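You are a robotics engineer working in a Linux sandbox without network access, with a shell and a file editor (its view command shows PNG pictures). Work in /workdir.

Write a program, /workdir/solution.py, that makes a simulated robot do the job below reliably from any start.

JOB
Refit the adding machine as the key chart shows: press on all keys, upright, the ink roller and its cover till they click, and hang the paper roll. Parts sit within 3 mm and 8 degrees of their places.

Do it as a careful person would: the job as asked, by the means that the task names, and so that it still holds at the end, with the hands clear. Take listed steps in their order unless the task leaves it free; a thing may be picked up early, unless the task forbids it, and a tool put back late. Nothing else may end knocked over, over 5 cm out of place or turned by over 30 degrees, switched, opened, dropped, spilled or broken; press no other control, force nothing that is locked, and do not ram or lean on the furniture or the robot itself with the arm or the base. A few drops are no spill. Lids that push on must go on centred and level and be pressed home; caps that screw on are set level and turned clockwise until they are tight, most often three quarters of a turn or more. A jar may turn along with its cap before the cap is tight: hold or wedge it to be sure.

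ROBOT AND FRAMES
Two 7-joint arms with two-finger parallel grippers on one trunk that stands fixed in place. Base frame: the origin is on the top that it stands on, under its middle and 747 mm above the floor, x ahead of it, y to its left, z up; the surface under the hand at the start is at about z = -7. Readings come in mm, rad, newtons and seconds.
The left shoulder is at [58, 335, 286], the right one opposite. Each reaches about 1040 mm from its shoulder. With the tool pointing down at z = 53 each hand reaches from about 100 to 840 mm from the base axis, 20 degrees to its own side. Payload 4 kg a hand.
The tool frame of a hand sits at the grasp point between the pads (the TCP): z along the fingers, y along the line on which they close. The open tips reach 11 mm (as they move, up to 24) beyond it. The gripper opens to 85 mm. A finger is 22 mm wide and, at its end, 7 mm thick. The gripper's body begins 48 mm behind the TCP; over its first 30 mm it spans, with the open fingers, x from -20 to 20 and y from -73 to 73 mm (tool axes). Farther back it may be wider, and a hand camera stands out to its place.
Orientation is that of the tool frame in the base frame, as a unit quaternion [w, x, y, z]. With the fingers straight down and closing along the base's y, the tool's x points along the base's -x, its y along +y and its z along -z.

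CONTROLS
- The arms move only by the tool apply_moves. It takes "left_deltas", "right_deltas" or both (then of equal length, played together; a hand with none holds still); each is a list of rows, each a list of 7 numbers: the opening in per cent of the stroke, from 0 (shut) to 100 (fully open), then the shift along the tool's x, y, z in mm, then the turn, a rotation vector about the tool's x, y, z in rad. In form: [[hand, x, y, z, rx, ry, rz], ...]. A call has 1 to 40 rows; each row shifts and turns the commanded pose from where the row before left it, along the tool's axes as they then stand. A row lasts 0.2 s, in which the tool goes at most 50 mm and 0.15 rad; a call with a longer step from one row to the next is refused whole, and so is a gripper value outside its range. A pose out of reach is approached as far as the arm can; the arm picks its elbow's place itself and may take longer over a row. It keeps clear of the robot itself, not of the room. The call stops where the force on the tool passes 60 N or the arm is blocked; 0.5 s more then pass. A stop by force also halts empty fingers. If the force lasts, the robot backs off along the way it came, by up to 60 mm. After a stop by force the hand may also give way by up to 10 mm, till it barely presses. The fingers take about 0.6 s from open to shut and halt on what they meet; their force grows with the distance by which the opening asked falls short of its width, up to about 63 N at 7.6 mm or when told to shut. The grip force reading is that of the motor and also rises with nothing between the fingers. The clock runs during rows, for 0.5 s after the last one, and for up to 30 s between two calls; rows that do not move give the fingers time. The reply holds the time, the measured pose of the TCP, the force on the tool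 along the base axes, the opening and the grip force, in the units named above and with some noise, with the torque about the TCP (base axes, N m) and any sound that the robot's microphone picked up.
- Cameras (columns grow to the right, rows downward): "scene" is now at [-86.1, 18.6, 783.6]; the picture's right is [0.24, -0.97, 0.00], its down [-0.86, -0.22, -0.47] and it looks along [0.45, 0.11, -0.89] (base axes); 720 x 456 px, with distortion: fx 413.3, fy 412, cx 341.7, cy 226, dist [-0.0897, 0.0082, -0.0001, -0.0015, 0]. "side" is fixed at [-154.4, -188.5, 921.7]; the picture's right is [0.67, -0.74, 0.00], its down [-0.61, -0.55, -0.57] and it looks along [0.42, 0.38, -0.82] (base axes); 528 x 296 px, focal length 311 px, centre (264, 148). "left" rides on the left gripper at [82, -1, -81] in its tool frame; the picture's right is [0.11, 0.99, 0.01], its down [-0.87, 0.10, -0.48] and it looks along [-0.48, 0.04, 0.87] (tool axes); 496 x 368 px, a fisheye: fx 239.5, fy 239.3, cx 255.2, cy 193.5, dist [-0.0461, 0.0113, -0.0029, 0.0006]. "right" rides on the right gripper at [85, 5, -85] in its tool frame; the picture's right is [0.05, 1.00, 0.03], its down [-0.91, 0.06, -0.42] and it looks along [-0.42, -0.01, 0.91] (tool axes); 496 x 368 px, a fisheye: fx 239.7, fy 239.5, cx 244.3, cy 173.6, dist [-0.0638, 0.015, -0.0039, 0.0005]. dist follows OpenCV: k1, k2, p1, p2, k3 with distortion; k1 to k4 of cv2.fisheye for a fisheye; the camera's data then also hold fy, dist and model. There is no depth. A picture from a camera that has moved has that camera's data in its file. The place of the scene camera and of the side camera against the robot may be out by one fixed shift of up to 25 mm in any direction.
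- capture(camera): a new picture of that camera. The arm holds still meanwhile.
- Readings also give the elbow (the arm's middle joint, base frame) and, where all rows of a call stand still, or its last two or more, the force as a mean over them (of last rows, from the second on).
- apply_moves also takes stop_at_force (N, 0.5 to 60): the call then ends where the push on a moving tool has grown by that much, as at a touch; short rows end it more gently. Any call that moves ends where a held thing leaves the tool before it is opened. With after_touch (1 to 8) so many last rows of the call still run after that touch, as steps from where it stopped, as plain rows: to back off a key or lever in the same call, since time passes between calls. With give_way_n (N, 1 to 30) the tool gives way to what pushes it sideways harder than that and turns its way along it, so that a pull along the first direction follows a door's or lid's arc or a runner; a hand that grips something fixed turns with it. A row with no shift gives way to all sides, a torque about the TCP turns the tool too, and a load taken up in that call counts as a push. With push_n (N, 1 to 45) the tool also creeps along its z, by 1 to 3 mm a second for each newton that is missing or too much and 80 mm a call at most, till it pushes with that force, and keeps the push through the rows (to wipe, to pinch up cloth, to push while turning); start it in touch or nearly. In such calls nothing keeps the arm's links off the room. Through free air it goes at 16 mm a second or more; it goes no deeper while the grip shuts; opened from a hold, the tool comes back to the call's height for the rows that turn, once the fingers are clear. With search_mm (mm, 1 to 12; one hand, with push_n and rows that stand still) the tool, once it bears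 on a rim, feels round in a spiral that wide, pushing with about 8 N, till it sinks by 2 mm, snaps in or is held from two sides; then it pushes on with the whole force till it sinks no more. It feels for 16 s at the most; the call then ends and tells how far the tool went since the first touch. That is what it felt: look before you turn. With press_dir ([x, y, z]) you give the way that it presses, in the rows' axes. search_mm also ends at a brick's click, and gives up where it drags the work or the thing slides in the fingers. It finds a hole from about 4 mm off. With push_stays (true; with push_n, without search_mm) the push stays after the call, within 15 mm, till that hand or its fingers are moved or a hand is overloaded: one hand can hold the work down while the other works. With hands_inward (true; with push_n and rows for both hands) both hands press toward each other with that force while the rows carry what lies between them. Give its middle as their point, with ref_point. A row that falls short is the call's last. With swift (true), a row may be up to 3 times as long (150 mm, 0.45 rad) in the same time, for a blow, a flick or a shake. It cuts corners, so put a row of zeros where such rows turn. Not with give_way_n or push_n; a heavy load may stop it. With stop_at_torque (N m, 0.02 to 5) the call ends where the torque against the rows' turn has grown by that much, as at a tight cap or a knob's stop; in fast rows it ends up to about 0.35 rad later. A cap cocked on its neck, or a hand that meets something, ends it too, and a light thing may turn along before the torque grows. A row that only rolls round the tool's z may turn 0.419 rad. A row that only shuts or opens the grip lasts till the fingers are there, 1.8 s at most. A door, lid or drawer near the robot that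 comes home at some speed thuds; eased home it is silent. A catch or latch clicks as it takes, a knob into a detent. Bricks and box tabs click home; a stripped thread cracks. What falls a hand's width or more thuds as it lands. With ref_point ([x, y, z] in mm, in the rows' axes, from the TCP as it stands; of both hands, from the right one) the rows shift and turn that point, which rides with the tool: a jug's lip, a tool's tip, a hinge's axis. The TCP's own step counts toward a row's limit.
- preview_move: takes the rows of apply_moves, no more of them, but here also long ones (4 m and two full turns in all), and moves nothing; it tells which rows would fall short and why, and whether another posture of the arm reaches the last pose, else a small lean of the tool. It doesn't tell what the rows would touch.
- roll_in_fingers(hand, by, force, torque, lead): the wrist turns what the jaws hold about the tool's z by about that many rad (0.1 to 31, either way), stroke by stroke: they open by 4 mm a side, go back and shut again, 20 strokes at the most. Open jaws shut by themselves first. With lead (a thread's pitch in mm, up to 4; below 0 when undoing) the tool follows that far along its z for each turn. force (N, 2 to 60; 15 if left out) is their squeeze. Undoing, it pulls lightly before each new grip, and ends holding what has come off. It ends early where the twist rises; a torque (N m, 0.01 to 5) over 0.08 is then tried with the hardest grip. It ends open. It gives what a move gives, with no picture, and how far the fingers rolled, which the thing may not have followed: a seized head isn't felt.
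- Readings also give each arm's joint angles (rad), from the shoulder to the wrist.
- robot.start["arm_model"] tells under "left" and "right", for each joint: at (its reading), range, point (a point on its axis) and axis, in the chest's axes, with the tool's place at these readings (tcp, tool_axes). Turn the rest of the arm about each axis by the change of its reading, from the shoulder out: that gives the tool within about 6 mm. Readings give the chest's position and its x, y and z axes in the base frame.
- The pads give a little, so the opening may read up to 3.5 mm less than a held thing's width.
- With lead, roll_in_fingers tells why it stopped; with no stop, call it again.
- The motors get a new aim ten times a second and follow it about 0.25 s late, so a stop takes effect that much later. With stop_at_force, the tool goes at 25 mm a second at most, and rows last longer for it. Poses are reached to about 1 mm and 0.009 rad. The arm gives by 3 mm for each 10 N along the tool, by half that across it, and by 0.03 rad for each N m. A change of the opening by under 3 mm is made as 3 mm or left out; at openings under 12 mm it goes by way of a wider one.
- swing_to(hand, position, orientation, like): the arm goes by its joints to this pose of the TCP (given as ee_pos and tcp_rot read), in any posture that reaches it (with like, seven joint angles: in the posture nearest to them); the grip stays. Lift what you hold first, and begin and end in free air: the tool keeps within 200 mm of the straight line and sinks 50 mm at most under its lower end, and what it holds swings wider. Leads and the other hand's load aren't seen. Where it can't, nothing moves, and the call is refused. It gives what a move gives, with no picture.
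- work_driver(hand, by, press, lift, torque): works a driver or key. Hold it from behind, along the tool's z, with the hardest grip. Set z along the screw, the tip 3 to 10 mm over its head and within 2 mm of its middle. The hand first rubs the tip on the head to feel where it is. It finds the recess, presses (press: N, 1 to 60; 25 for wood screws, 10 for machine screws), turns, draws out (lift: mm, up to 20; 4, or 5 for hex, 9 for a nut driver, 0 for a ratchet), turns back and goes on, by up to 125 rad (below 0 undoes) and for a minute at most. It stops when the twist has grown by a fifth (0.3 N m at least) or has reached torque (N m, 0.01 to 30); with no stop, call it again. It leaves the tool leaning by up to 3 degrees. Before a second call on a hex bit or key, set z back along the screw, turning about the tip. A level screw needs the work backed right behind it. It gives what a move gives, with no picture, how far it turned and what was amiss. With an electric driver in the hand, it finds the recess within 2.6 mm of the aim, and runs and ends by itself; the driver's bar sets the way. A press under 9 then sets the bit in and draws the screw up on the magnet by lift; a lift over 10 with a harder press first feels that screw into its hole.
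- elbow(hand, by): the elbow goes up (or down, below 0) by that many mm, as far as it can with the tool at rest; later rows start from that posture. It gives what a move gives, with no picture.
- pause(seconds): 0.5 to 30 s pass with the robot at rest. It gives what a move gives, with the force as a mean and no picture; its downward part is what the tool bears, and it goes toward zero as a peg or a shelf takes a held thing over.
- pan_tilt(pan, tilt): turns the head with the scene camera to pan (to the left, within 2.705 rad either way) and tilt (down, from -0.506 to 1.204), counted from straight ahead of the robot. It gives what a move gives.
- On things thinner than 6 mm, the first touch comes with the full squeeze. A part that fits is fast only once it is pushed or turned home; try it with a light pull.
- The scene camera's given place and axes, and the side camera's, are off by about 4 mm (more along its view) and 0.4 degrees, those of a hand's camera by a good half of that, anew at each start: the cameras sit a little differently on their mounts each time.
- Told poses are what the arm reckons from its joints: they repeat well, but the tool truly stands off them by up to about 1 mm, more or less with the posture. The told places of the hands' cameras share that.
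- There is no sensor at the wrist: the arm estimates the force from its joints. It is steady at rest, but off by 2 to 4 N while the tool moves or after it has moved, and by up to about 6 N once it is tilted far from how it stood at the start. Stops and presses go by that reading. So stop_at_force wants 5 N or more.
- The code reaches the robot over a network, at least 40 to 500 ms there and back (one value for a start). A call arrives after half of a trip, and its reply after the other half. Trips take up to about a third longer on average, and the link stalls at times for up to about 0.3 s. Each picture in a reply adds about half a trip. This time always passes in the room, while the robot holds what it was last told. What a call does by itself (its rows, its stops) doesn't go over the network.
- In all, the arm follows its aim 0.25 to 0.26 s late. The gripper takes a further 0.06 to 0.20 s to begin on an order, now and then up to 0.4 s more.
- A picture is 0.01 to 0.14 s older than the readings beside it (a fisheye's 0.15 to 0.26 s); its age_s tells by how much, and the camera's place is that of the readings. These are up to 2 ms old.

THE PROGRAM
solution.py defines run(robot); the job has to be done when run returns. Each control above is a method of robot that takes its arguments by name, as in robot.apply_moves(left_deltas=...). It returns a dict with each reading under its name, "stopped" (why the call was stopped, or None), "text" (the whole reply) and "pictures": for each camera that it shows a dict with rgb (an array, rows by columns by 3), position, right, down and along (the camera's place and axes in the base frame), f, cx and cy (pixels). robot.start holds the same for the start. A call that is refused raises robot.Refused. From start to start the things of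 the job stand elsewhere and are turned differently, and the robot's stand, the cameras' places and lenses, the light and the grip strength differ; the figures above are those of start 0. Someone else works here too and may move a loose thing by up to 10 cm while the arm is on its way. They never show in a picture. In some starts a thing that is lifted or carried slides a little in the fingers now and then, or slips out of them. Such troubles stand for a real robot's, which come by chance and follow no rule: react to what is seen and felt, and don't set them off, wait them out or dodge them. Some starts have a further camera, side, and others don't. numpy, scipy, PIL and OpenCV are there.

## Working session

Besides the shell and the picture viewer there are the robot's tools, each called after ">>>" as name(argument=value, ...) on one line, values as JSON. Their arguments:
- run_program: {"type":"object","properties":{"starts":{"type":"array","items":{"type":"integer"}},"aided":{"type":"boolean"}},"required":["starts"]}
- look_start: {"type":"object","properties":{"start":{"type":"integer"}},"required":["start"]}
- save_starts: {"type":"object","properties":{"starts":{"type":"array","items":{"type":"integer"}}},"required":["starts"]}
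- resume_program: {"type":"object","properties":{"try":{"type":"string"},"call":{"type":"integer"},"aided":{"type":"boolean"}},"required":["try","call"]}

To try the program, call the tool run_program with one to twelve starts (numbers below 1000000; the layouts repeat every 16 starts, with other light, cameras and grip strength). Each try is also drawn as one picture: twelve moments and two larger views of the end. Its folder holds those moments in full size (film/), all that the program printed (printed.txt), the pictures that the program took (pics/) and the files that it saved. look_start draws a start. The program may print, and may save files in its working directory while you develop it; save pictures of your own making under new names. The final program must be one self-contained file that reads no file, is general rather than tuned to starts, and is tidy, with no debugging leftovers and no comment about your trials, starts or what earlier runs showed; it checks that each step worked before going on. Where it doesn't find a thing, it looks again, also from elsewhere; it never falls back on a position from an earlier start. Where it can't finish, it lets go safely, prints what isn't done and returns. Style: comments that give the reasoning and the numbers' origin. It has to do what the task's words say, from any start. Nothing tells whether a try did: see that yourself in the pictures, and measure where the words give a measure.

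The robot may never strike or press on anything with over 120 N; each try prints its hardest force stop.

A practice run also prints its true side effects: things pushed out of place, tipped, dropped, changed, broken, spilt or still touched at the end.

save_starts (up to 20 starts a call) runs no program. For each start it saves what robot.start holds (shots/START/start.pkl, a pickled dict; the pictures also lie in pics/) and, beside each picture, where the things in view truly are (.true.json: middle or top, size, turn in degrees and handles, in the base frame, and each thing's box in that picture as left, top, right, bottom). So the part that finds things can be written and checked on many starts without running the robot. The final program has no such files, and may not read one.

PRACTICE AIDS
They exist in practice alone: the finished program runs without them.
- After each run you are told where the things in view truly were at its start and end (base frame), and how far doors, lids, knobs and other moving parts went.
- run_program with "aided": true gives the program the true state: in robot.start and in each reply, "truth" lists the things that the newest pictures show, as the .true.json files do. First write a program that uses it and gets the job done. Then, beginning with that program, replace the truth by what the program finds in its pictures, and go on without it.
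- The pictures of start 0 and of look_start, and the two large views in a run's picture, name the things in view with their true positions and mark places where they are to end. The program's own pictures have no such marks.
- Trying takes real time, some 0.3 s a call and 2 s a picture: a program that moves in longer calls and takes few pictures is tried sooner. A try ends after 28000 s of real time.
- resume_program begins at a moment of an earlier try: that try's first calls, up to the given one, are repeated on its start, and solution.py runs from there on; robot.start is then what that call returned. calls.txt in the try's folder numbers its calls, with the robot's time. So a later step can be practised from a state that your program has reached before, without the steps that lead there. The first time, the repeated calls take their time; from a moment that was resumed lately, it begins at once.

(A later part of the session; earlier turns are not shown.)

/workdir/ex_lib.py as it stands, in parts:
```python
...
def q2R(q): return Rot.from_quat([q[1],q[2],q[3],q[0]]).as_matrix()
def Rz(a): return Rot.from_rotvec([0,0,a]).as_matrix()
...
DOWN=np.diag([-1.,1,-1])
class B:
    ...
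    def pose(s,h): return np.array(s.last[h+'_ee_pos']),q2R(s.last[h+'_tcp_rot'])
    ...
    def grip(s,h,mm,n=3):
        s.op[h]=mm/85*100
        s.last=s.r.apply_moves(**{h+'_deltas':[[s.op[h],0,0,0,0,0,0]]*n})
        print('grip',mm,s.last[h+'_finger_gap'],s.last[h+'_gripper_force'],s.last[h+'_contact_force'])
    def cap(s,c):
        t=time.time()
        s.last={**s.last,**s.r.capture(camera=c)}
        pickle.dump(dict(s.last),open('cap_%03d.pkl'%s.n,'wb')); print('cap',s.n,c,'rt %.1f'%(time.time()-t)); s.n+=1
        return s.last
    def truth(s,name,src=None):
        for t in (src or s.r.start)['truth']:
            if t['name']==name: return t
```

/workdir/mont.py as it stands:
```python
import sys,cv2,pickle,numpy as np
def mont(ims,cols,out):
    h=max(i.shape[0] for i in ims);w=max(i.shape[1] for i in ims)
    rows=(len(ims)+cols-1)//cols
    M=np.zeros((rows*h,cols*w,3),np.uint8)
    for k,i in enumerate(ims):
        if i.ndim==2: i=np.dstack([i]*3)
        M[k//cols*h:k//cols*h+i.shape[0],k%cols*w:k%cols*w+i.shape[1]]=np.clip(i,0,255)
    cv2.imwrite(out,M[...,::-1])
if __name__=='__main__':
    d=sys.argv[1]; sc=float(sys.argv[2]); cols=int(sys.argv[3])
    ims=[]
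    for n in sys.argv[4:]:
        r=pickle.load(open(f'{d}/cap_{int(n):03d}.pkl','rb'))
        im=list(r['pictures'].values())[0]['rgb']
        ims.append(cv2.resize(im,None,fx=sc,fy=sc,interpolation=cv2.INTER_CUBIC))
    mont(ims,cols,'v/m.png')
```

View /workdir/v/m.png

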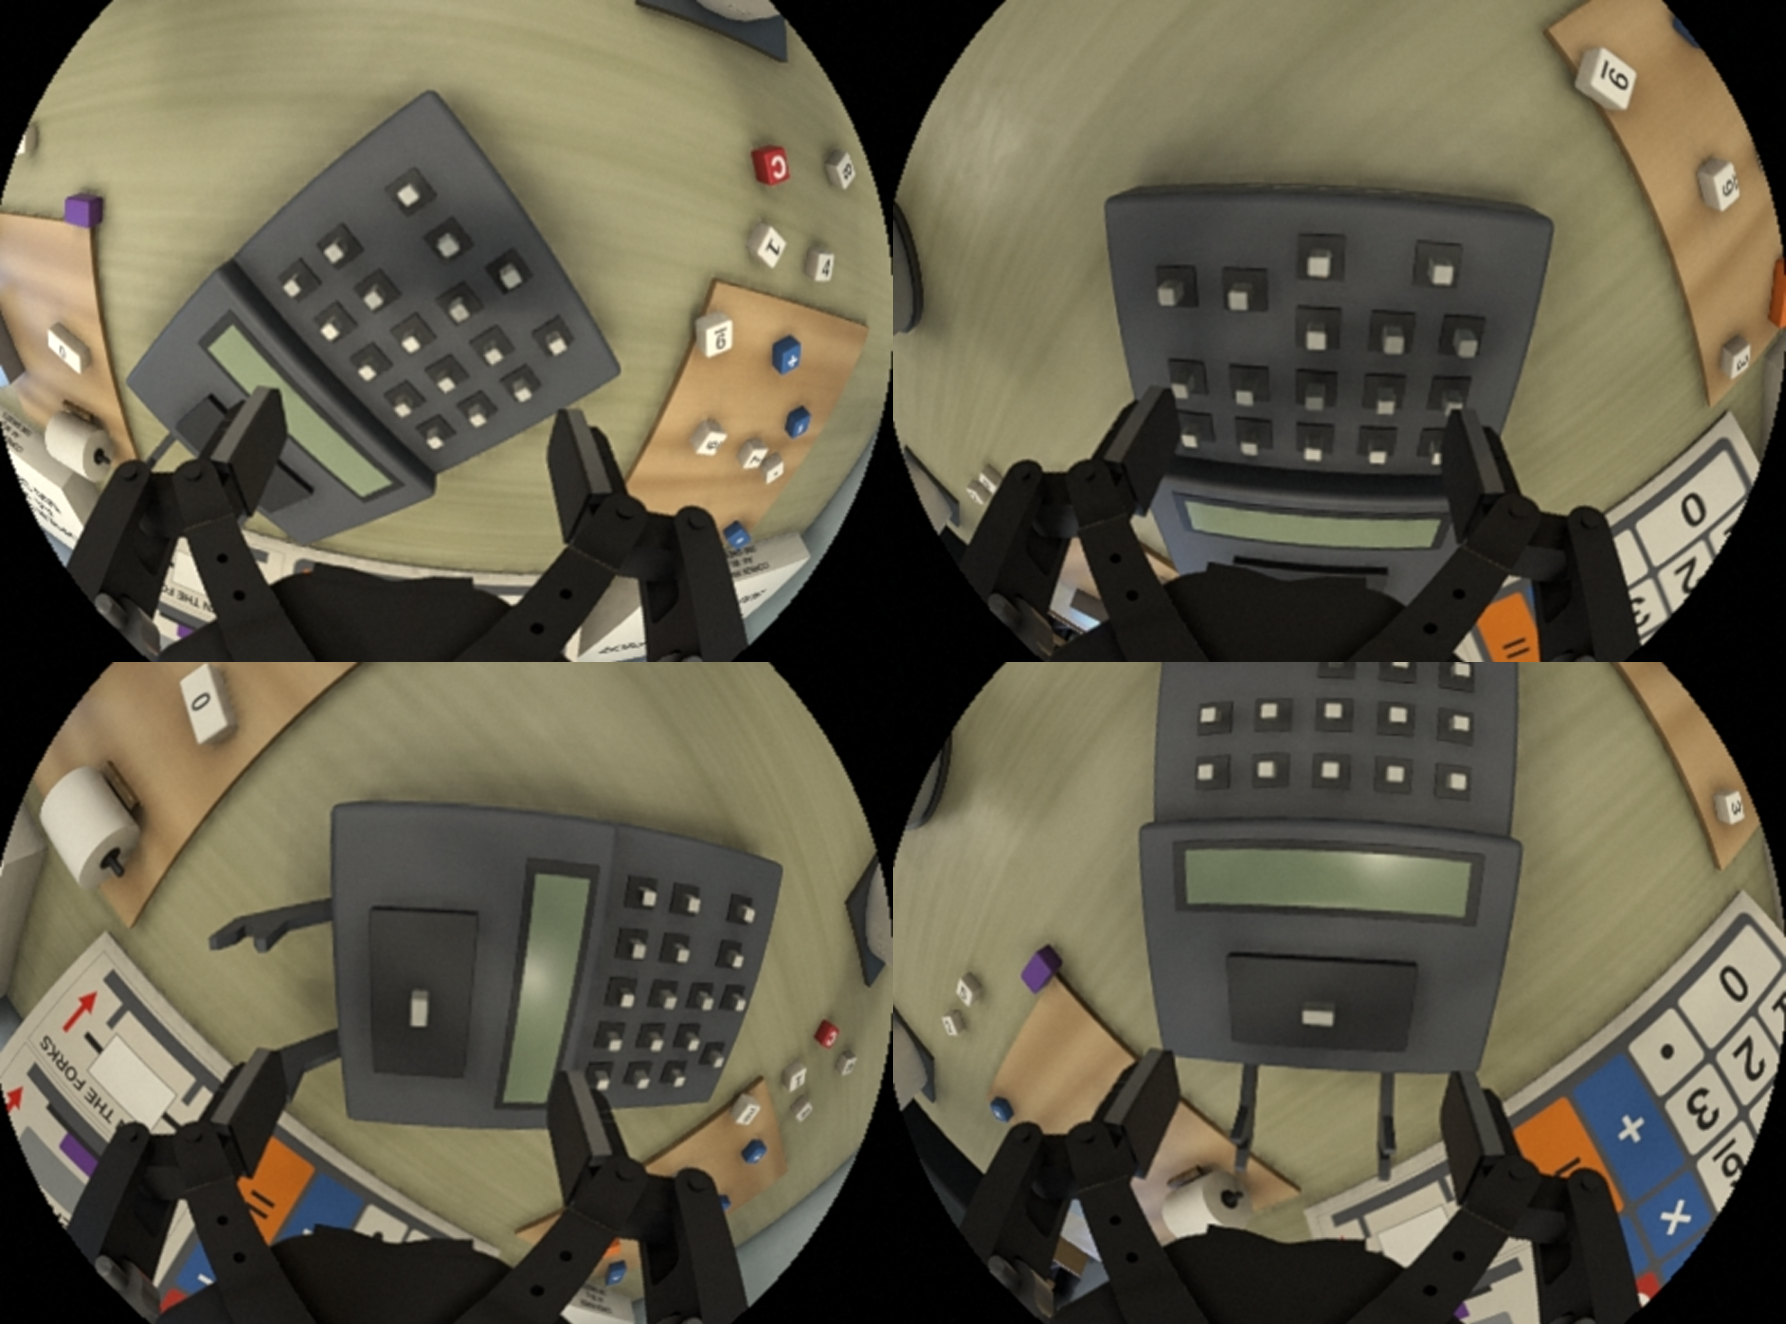

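```bash
cd /workdir; python3 mont.py runs/004_start0 1.8 2 9 12 15 19
```

```text
(no output)
```

View /workdir/v/m.png

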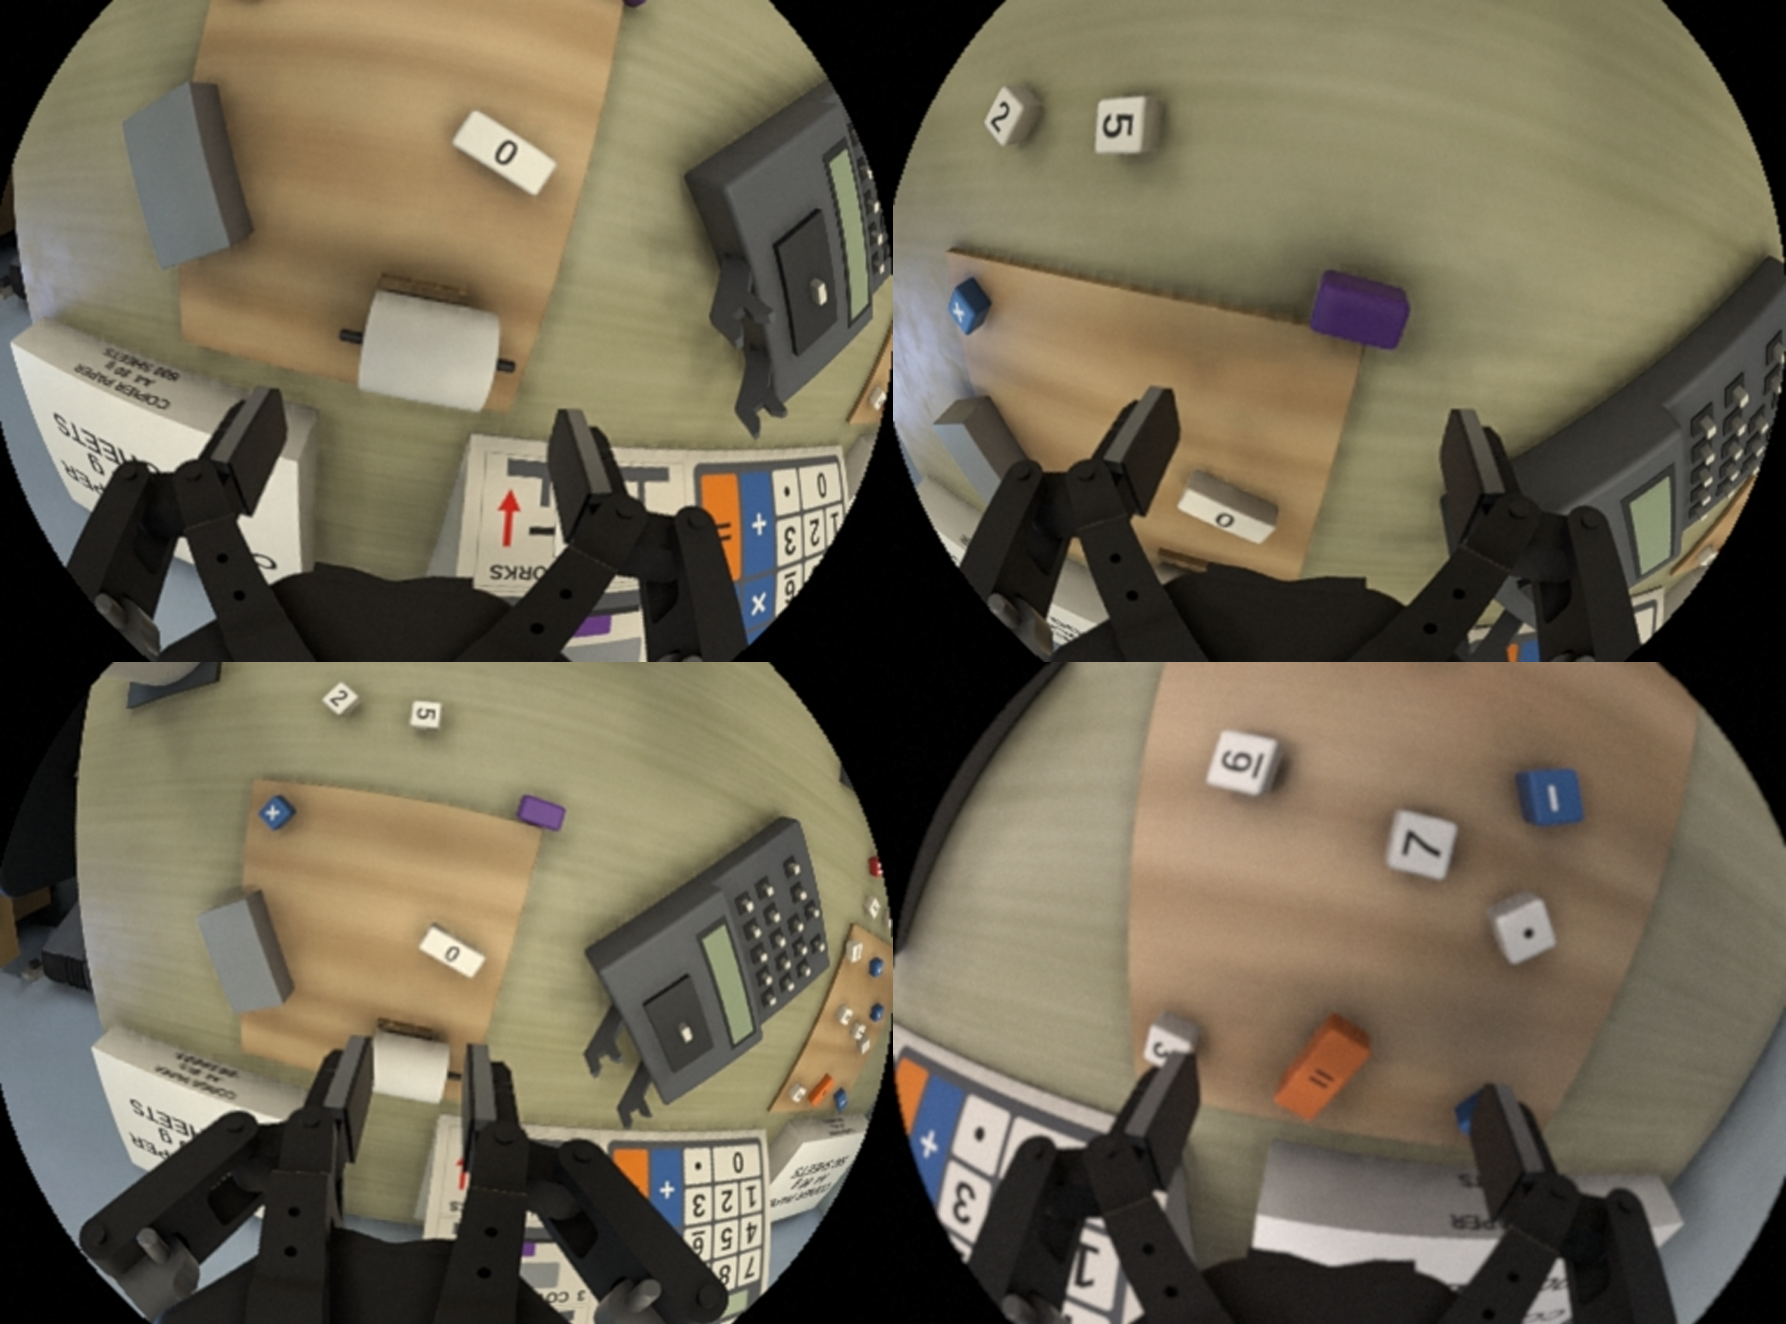

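```bash
cd /workdir; cat > geo.py <<'EOF'
import numpy as np, cv2, pickle, math
from scipy.spatial.transform import Rotation as Rot
from ex_lib import q2R,Rz,Ry,DOWN
from mont import mont
class View:
    def __init__(s,p):
        s.rgb=p['rgb']; s.pos=np.array(p['position'],float)
        s.R=Rot.from_matrix(np.column_stack([p['right'],p['down'],p['along']])).as_matrix()
        s.f=np.array([p['f'],p.get('fy',p['f'])]); s.c=np.array([p['cx'],p['cy']]); s.model=p.get('model'); s.k=np.array(p.get('dist',[0]*5),float)
    def project(s,P):
        q=(np.asarray(P,float)-s.pos)@s.R
        if s.model=='fisheye':
            r=np.hypot(q[...,0],q[...,1])+1e-9; t=np.arctan2(r,q[...,2]); t2=t*t;k=s.k
            d=t*(1+t2*(k[0]+t2*(k[1]+t2*(k[2]+t2*k[3]))))
            return q[...,:2]*(d/r)[...,None]*s.f+s.c
        x=q[...,0]/q[...,2];y=q[...,1]/q[...,2];r2=x*x+y*y;k=s.k
        g=1+r2*(k[0]+r2*(k[1]+r2*k[4]))
        return np.stack([x*g+2*k[2]*x*y+k[3]*(r2+2*x*x),y*g+k[2]*(r2+2*y*y)+2*k[3]*x*y],-1)*s.f+s.c
    def ray(s,uv):
        uv=np.asarray(uv,float); K=np.array([[s.f[0],0,s.c[0]],[0,s.f[1],s.c[1]],[0,0,1]])
        if s.model=='fisheye':
            m=(uv-s.c)/s.f; d=np.linalg.norm(m,axis=-1)+1e-9; t=d.copy();k=s.k
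            for _ in range(8):
                t2=t*t; t=d/(1+t2*(k[0]+t2*(k[1]+t2*(k[2]+t2*k[3]))))
            q=np.concatenate([m*(np.sin(t)/d)[...,None],np.cos(t)[...,None]],-1)
        else:
            m=cv2.undistortPoints(uv.reshape(-1,1,2),K,s.k).reshape(uv.shape); q=np.concatenate([m,np.ones_like(m[...,:1])],-1); q/=np.linalg.norm(q,axis=-1,keepdims=True)
        return q@s.R.T
    def on(s,uv,z):
        r=s.ray(uv); return s.pos+r*((z-s.pos[2])/r[...,2])[...,None]
    def rect(s,o,ex,ey,w,h,res):
        u=(np.arange(w)-(w-1)/2)*res; v=(np.arange(h)-(h-1)/2)*res
        P=np.asarray(o)+u[None,:,None]*np.asarray(ex)-v[:,None,None]*np.asarray(ey)
        m=s.project(P).astype(np.float32)
        return cv2.remap(s.rgb,m[...,0],m[...,1],cv2.INTER_CUBIC)
def load(d,n):
    r=pickle.load(open(f'{d}/cap_{n:03d}.pkl','rb')); h=list(r['pictures'])[0]
    v=View(r['pictures'][h]); v.r=r; v.h=h
    if h in('left','right'): v.tp=np.array(r[h+'_ee_pos']); v.tR=q2R(r[h+'_tcp_rot'])
    return v
def tri(vs,uvs):
    A=np.zeros((3,3));b=np.zeros(3)
    for v,uv in zip(vs,uvs):
        r=v.ray(np.array(uv,float)); M=np.eye(3)-np.outer(r,r); A+=M;b+=M@v.pos
    return np.linalg.solve(A,b)
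EOF
cat > t1.py <<'EOF'
from geo import *
np.set_printoptions(precision=3,suppress=True,linewidth=150)
d='runs/004_start0'
V=[load(d,i) for i in range(16)]
for v in V[:9]: print(v.tR.T@(v.pos-v.tp), Rot.from_matrix(v.tR.T@v.R).as_rotvec())
M=Rz(math.radians(-141));c=np.array([323,135,36.])
ims=[v.rect(c,M[:,0],M[:,1],360,600,0.5) for v in V[:9]]
mont(ims,5,'v/m.png')
EOF
python3 t1.py
```

```text
[ 84.976   6.168 -85.812] [-0.319 -0.352  1.486]
[ 85.265   5.759 -85.359] [-0.316 -0.352  1.485]
[ 85.256   6.086 -85.116] [-0.319 -0.354  1.487]
[ 85.166   6.159 -85.3  ] [-0.319 -0.354  1.489]
[ 85.284   5.765 -85.4  ] [-0.318 -0.35   1.486]
[ 85.474   6.462 -85.635] [-0.316 -0.353  1.488]
[ 85.029   6.307 -85.581] [-0.315 -0.353  1.487]
[ 85.281   5.959 -85.5  ] [-0.318 -0.352  1.486]
[ 85.176   5.842 -85.246] [-0.32  -0.351  1.485]
```

View /workdir/v/m.png

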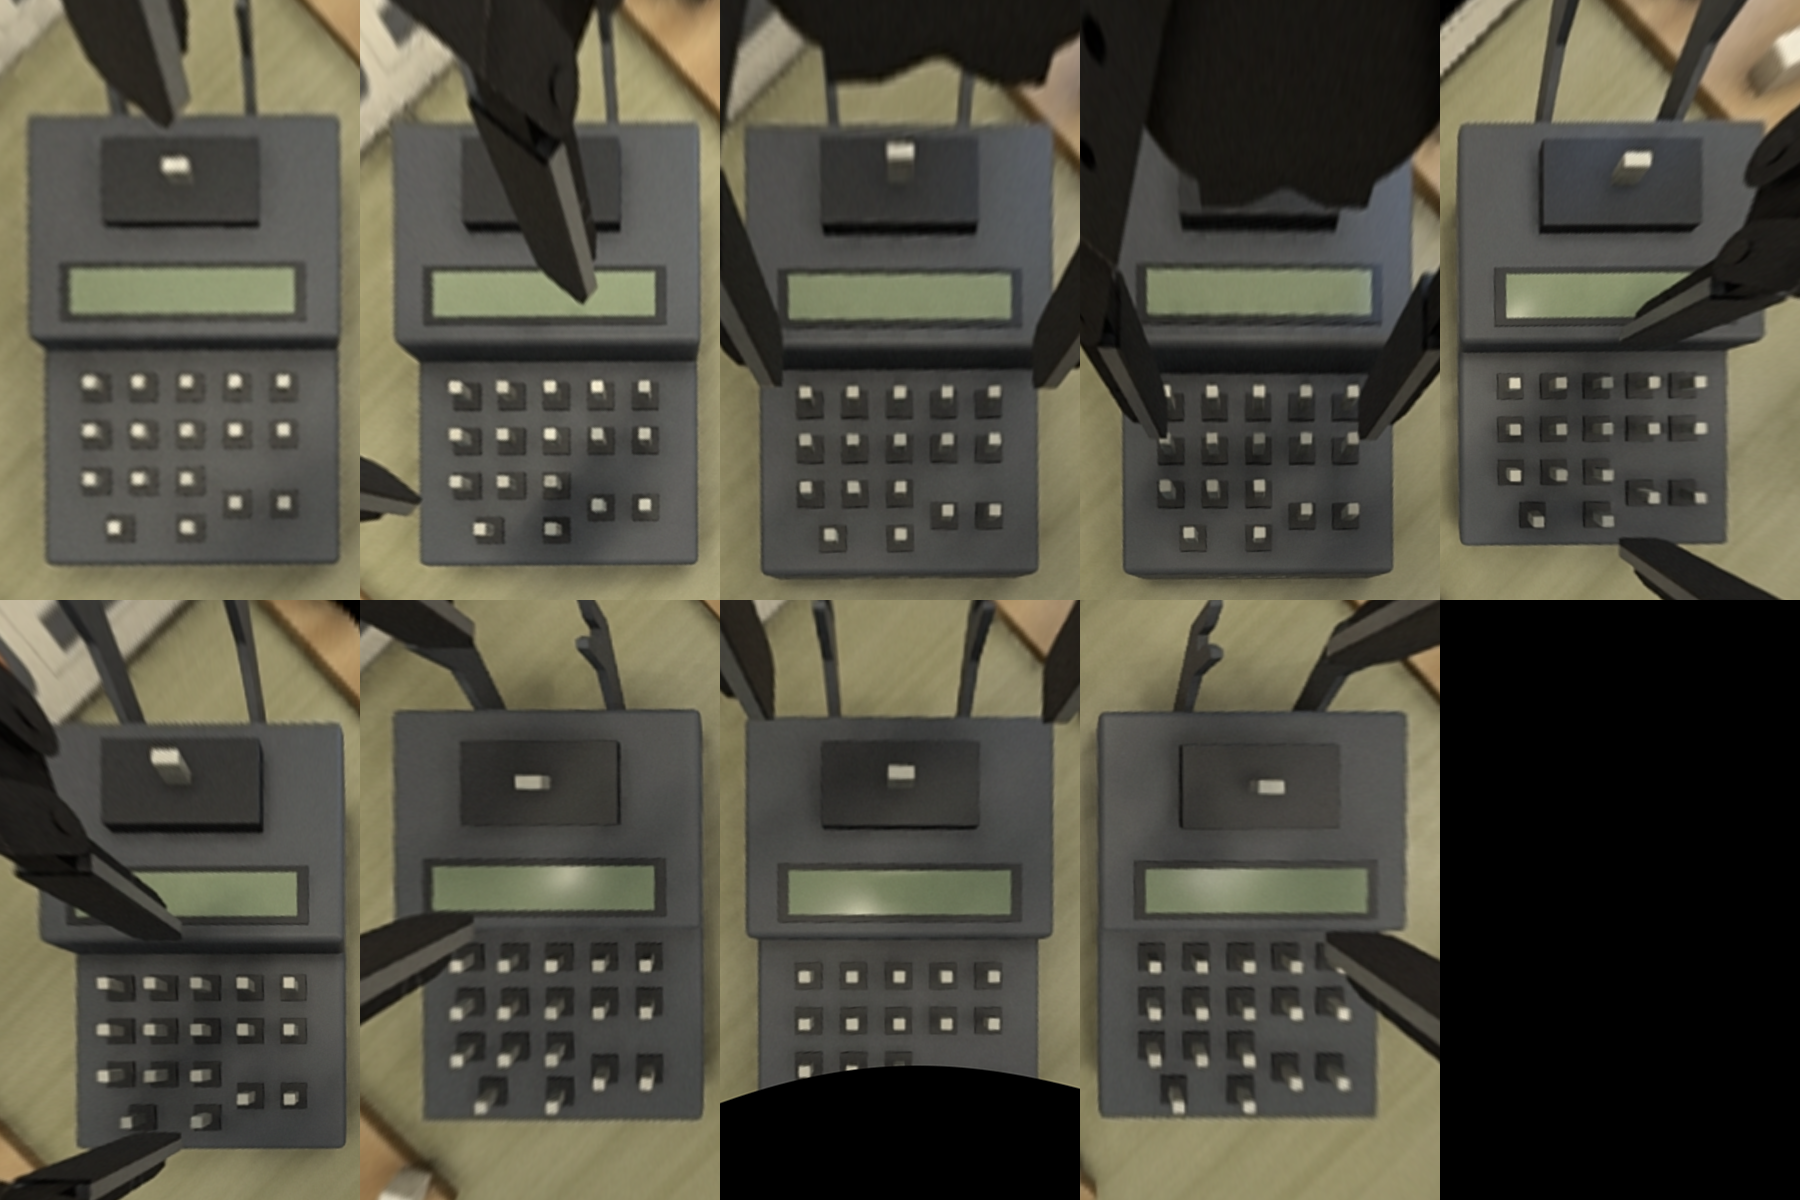

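```bash
cd /workdir; cat > t2.py <<'EOF'
from geo import *
from scipy.optimize import least_squares
from scipy.ndimage import map_coordinates, gaussian_filter1d
import copy
np.set_printoptions(precision=2,suppress=True,linewidth=150)
d='runs/004_start0'
V=[load(d,i) for i in range(9)]
cells=[(c,r) for r in range(3) for c in range(5) if not(r==2 and c>2)]+[(3,2.5),(4,2.5),(.5,3),(2,3)]
names='x y yaw pitch zs ws  ylcd wl hl zl  ypeg wp hp zp  ypl wpl hpl zpl  cx cy cz rx ry rz'.split()
x0=np.array([323,135,-141,25,27.5,6, 4,113,23,35, 59,13,7,50, 59,79,43,39, 0,0,0,0,0,0.])
def rects(x):
    out=[((c-2)*x[3],-42-r*x[3],x[4],x[5],x[5],1) for c,r in cells]
    out+=[(0,x[6],x[9],x[7],x[8],1),(0,x[10],x[13],x[11],x[12],1),(0,x[14],x[17],x[15],x[16],-1)]
    return out
def pts(x):
    P=[];N=[];S=[];I=[]
    for i,(cx,cy,z,w,h,s) in enumerate(rects(x)):
        for n,t,a,b in [((1,0),(0,1),w,h),((-1,0),(0,1),w,h),((0,1),(1,0),h,w),((0,-1),(1,0),h,w)]:
            for u in (np.linspace(-.4,.4,9) if i in(17,19) else [-.15,.15]):
                P.append([cx+n[0]*a/2+t[0]*u*b,cy+n[1]*a/2+t[1]*u*b,z]);N.append([*n,0]);S.append(s);I.append(i)
    M=Rz(math.radians(x[2]))
    return np.array(P)@M.T+[x[0],x[1],0],np.array(N)@M.T,np.array(S),np.array(I)
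def cor(v,x,e=np.zeros(6)):
    w=copy.copy(v); w.pos=v.pos+v.tR@x[18:21]+e[:3]; w.R=Rot.from_rotvec(v.tR@x[21:24]/1000+e[3:]/1000).as_matrix()@v.R; return w
x=np.r_[x0,np.zeros(6*len(V))]
for it,rg in enumerate([5,5,4,3,2,1.5,1.5]):
    obs=[]
    P,N,S,I=pts(x)
    for k,v in enumerate(V):
        w=cor(v,x,x[24+6*k:30+6*k]); g=v.rgb.astype(float).mean(2)
        t=np.arange(-rg,rg+.01,.1); uv=w.project(P[:,None]+N[:,None]*t[None,:,None])
        pr=map_coordinates(g,[uv[...,1],uv[...,0]],order=3); gr=-gaussian_filter1d(pr,2,order=1,axis=1)*S[:,None]*10
        j=gr.argmax(1); ok=(gr.max(1)>np.where(S>0,25,6))&(j>0)&(j<len(t)-1)
        u=uv[np.arange(len(j)),j]; ok&=(u[:,1]<210)|((u[:,0]>165)&(u[:,0]<300)&(u[:,1]<305))
        ok&=~((I==19)&(((w.pos-P)*N).sum(1)>0))
        obs.append((ok,u))
    def res(x,sep=False):
        P,N,S,I=pts(x);r=[]
        for k,(v,(ok,u)) in enumerate(zip(V,obs)):
            w=cor(v,x,x[24+6*k:30+6*k]); Q=w.on(u[ok],P[ok,2]); r.append(((Q-P[ok])*N[ok]).sum(1)/.3)
        if sep: return r
        return np.concatenate(r+[x[18:21]/2.5,x[21:24]/4,(x[24:].reshape(-1,6)/[.3,.3,.3,1,1,1]).ravel()])
    x=least_squares(res,x,loss='soft_l1').x
print({n:round(float(a),2) for n,a in zip(names,x)}); print(x[24:].reshape(-1,6)); print([(len(r),round(.3*np.median(abs(r)),2)) for r in res(x,1)])
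pickle.dump(x,open('x0.pkl','wb'))
M=Rz(math.radians(x[2]));o=np.array([x[0],x[1],0])
ims=[]
for i,sx in [(6,1),(6,-1),(8,1),(8,-1),(9,1),(9,-1),(15,1),(15,-1)]:
    w=cor(load(d,i),x); im=w.rect(o+M@[sx*33,110,50],M[:,1],[0,0,1],400,400,.2); im=np.clip(im*1.8,0,255).astype(np.uint8).copy()
    for k in range(0,400,50): im[k,::4]=(255,0,0); im[::4,k]=(255,0,0)
    ims.append(im)
mont(ims,4,'v/m.png')
EOF
python3 t2.py
```

```text
{'x': 324.99, 'y': 132.49, 'yaw': -140.56, 'pitch': 25.01, 'zs': 27.33, 'ws': 6.05, 'ylcd': 0.94, 'wl': 112.33, 'hl': 22.36, 'zl': 34.36, 'ypeg': 53.99, 'wp': 12.19, 'hp': 6.23, 'zp': 47.41, 'ypl': 54.0, 'wpl': 78.21, 'hpl': 42.63, 'zpl': 38.18, 'cx': -0.63, 'cy': 0.74, 'cz': -0.01, 'rx': 2.89, 'ry': 0.61, 'rz': -3.08}
[[-0.01  0.66 -1.1   0.64  0.83 -0.1 ]
 [ 0.11  0.45  0.    0.69  0.07 -0.42]
 [-0.07 -0.54 -0.1  -0.16 -0.01 -2.06]
 [-1.26 -0.22 -1.51 -0.74  0.24  0.09]
 [ 0.24 -0.03  0.33  0.23 -0.03 -1.  ]
 [ 1.34 -0.17 -0.05  0.92  0.19  1.04]
 [-0.1   0.19  0.36  2.92  0.   -0.46]
 [-0.47  0.05  0.06  0.04  1.24  3.52]
 [ 0.15 -0.12  0.32  3.31  1.33  1.89]]
[(190, np.float64(0.1)), (170, np.float64(0.1)), (191, np.float64(0.19)), (131, np.float64(0.19)), (153, np.float64(0.2)), (159, np.float64(0.1)), (152, np.float64(0.19)), (162, np.float64(0.1)), (171, np.float64(0.2))]
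```

View /workdir/v/m.png

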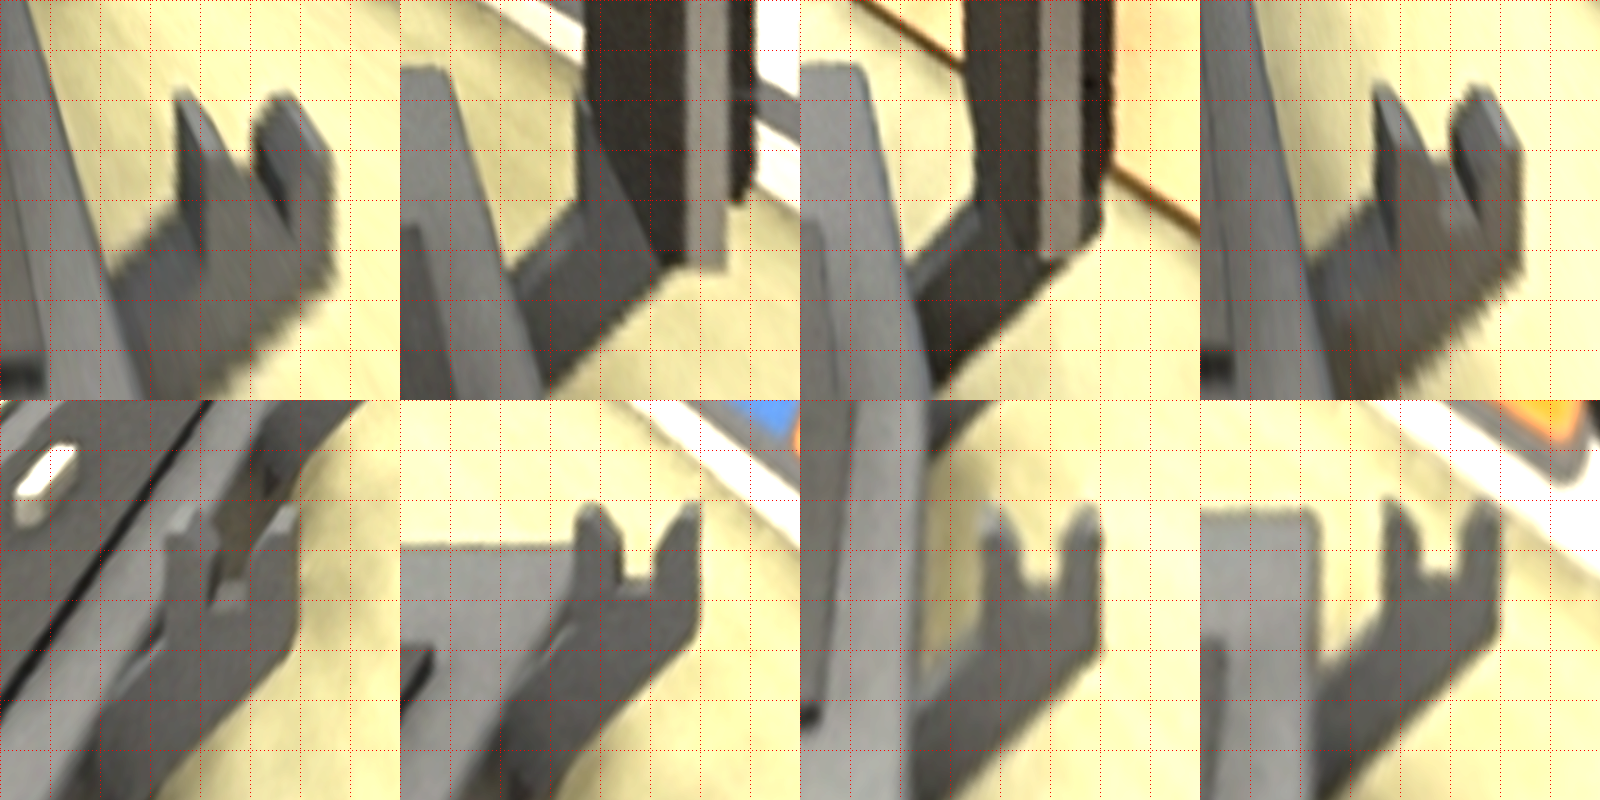

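```bash
cd /workdir; cat ex_lib.py > solution.py; cat >> solution.py <<'EOF'
import sys
def run(robot):
    sys.stdout=open('log.txt','w')
    b=B(robot); h='left'
    M=Rz(math.radians(-140.56)); o=np.array([324.99,132.49,0])
    def rel(d,n=0,**k):
        p,R=b.pose(h)
        b.last=robot.apply_moves(left_deltas=[[b.op[h],*map(float,R.T@np.array(d,float)),0,0,0]]+[[b.op[h],0,0,0,0,0,0]]*n,**k)
        ex={k:v for k,v in b.last.items() if not k.startswith(('left_','right_','chest','head')) and k not in('text','truth','pictures')}
        print(' rel',d,b.last['left_ee_pos'],b.last['left_contact_force'],b.last['left_finger_gap'],ex)
        return b.last
    def settle():
        b.last=robot.pause(seconds=0.5); print(' pause',b.last['left_ee_pos'],b.last['left_tcp_rot'],b.last['left_contact_force'])
    def go(p,R):
        b.go(h,p,R); settle(); 
    b.go('right',(400,-300,250),DOWN)
    b.grip(h,19)
    go((425,380,60),DOWN); settle(); rel([0,0,0]); rel([0,0,0]); rel([.3,0,0]); rel([.3,0,0]); rel([.3,0,0]); rel([-.3,0,0]);rel([-.3,0,0]);rel([-.3,0,0])
    rel([0,0,-28])
    for i in range(16):
        r=rel([0,0,-1],2)
        if r['left_contact_force'][2]>12: break
    rel([0,0,15]); rel([0,0,-20],stop_at_force=6); settle(); rel([0,0,0]); rel([0,0,40])
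    for name,(c,r),off in [('seven',(0,0),(0,0)),('six',(2,1),(1,0)),('minus',(4,1),(0,1.5)),('three',(2,2),(2.5,0))]:
        t=b.truth(name+' keycap'); p=np.array(t['centre']); top=16.0; ky=math.radians(t['yaw'])
        k=round(ky/(math.pi/2)); a=ky-k*math.pi/2
        b.op[h]=32/.85
        go((p[0],p[1],70),Rz(a)@DOWN); b.cap(h); go((p[0],p[1],top+23.5-7),Rz(a)@DOWN); b.cap(h)
        b.grip(h,0); settle(); b.cap(h)
        go((p[0],p[1],100),Rz(a)@DOWN); b.cap(h)
        s=o+M@[(c-2)*25+off[0],-42-25*r+off[1],0]; a=math.radians(-140.56+90)
        go((s[0],s[1],100),Rz(a)@DOWN); b.cap(h)
        go((s[0],s[1],27.3+15+16.5+3),Rz(a)@DOWN); b.cap(h)
        for i in range(30):
            r=rel([0,0,-1],2)
            if r['left_contact_force'][2]>35 or r['stopped']: break
        b.cap(h)
        b.grip(h,23); settle(); rel([0,0,30]); settle(); b.cap(h); rel([0,0,40])
    sys.stdout.flush()
EOF
```

```text
(no output)
```

>>> run_program(starts=[0], aided=true)

```text
start 0: the program ran to its end; ended at 217 s after 209 calls; force stops 1, the hardest at 60 N; side effects: none; picture: runs/005_start0/film.png
truly, at the start (base frame, mm): adding machine middle [323.0, 135.0, 34.0], turned -141.0 degrees; paper roll middle [419.0, -117.0, 24.0], turned 82.0 degrees; seven keycap middle [381.0, 437.0, 9.0], turned 175.0 degrees; eight keycap middle [166.0, 446.0, 0.0], turned -132.0 degrees; nine keycap middle [282.0, 348.0, 9.0], turned -67.0 degrees; divide keycap middle [295.0, 423.0, 9.0], turned -65.0 degrees; clear keycap middle [182.0, 372.0, 0.0], turned -63.0 degrees; four keycap middle [232.0, 440.0, 0.0], turned 97.0 degrees; five keycap middle [162.0, -116.0, 0.0], turned -4.0 degrees; six keycap middle [360.0, 379.0, 9.0], turned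 167.0 degrees; times keycap middle [230.0, -216.0, 8.0], turned 133.0 degrees; minus keycap middle [356.0, 479.0, 9.0], turned -160.0 degrees; one keycap middle [228.0, 379.0, 0.0], turned -23.0 degrees; two keycap middle [148.0, -175.0, 0.0], turned 46.0 degrees; three keycap middle [470.0, 349.0, 9.0], turned -22.0 degrees; plus keycap middle [501.0, 497.0, 9.0], turned 141.0 degrees
truly, at the end (base frame, mm): adding machine middle [319.0, 133.0, 34.0], turned -140.0 degrees; paper roll middle [419.0, -117.0, 24.0], turned 82.0 degrees; seven keycap middle [333.0, 194.0, 32.0], turned 130.0 degrees; nine keycap middle [282.0, 348.0, 9.0], turned -67.0 degrees; divide keycap middle [295.0, 423.0, 9.0], turned -65.0 degrees; clear keycap middle [182.0, 372.0, 0.0], turned -63.0 degrees; four keycap middle [232.0, 440.0, 0.0], turned 97.0 degrees; five keycap middle [162.0, -116.0, 0.0], turned -4.0 degrees; six keycap middle [278.0, 181.0, 32.0], turned 130.0 degrees; times keycap middle [230.0, -216.0, 8.0], turned 133.0 degrees; minus keycap middle [240.0, 149.0, 32.0], turned 131.0 degrees; one keycap middle [228.0, 379.0, 0.0], turned -23.0 degrees; two keycap middle [148.0, -175.0, 0.0], turned 46.0 degrees; three keycap middle [262.0, 200.0, 32.0], turned -51.0 degrees; plus keycap middle [501.0, 497.0, 9.0], turned 141.0 degrees; equals keycap middle [474.0, 413.0, 9.0], turned 61.0 degrees
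```

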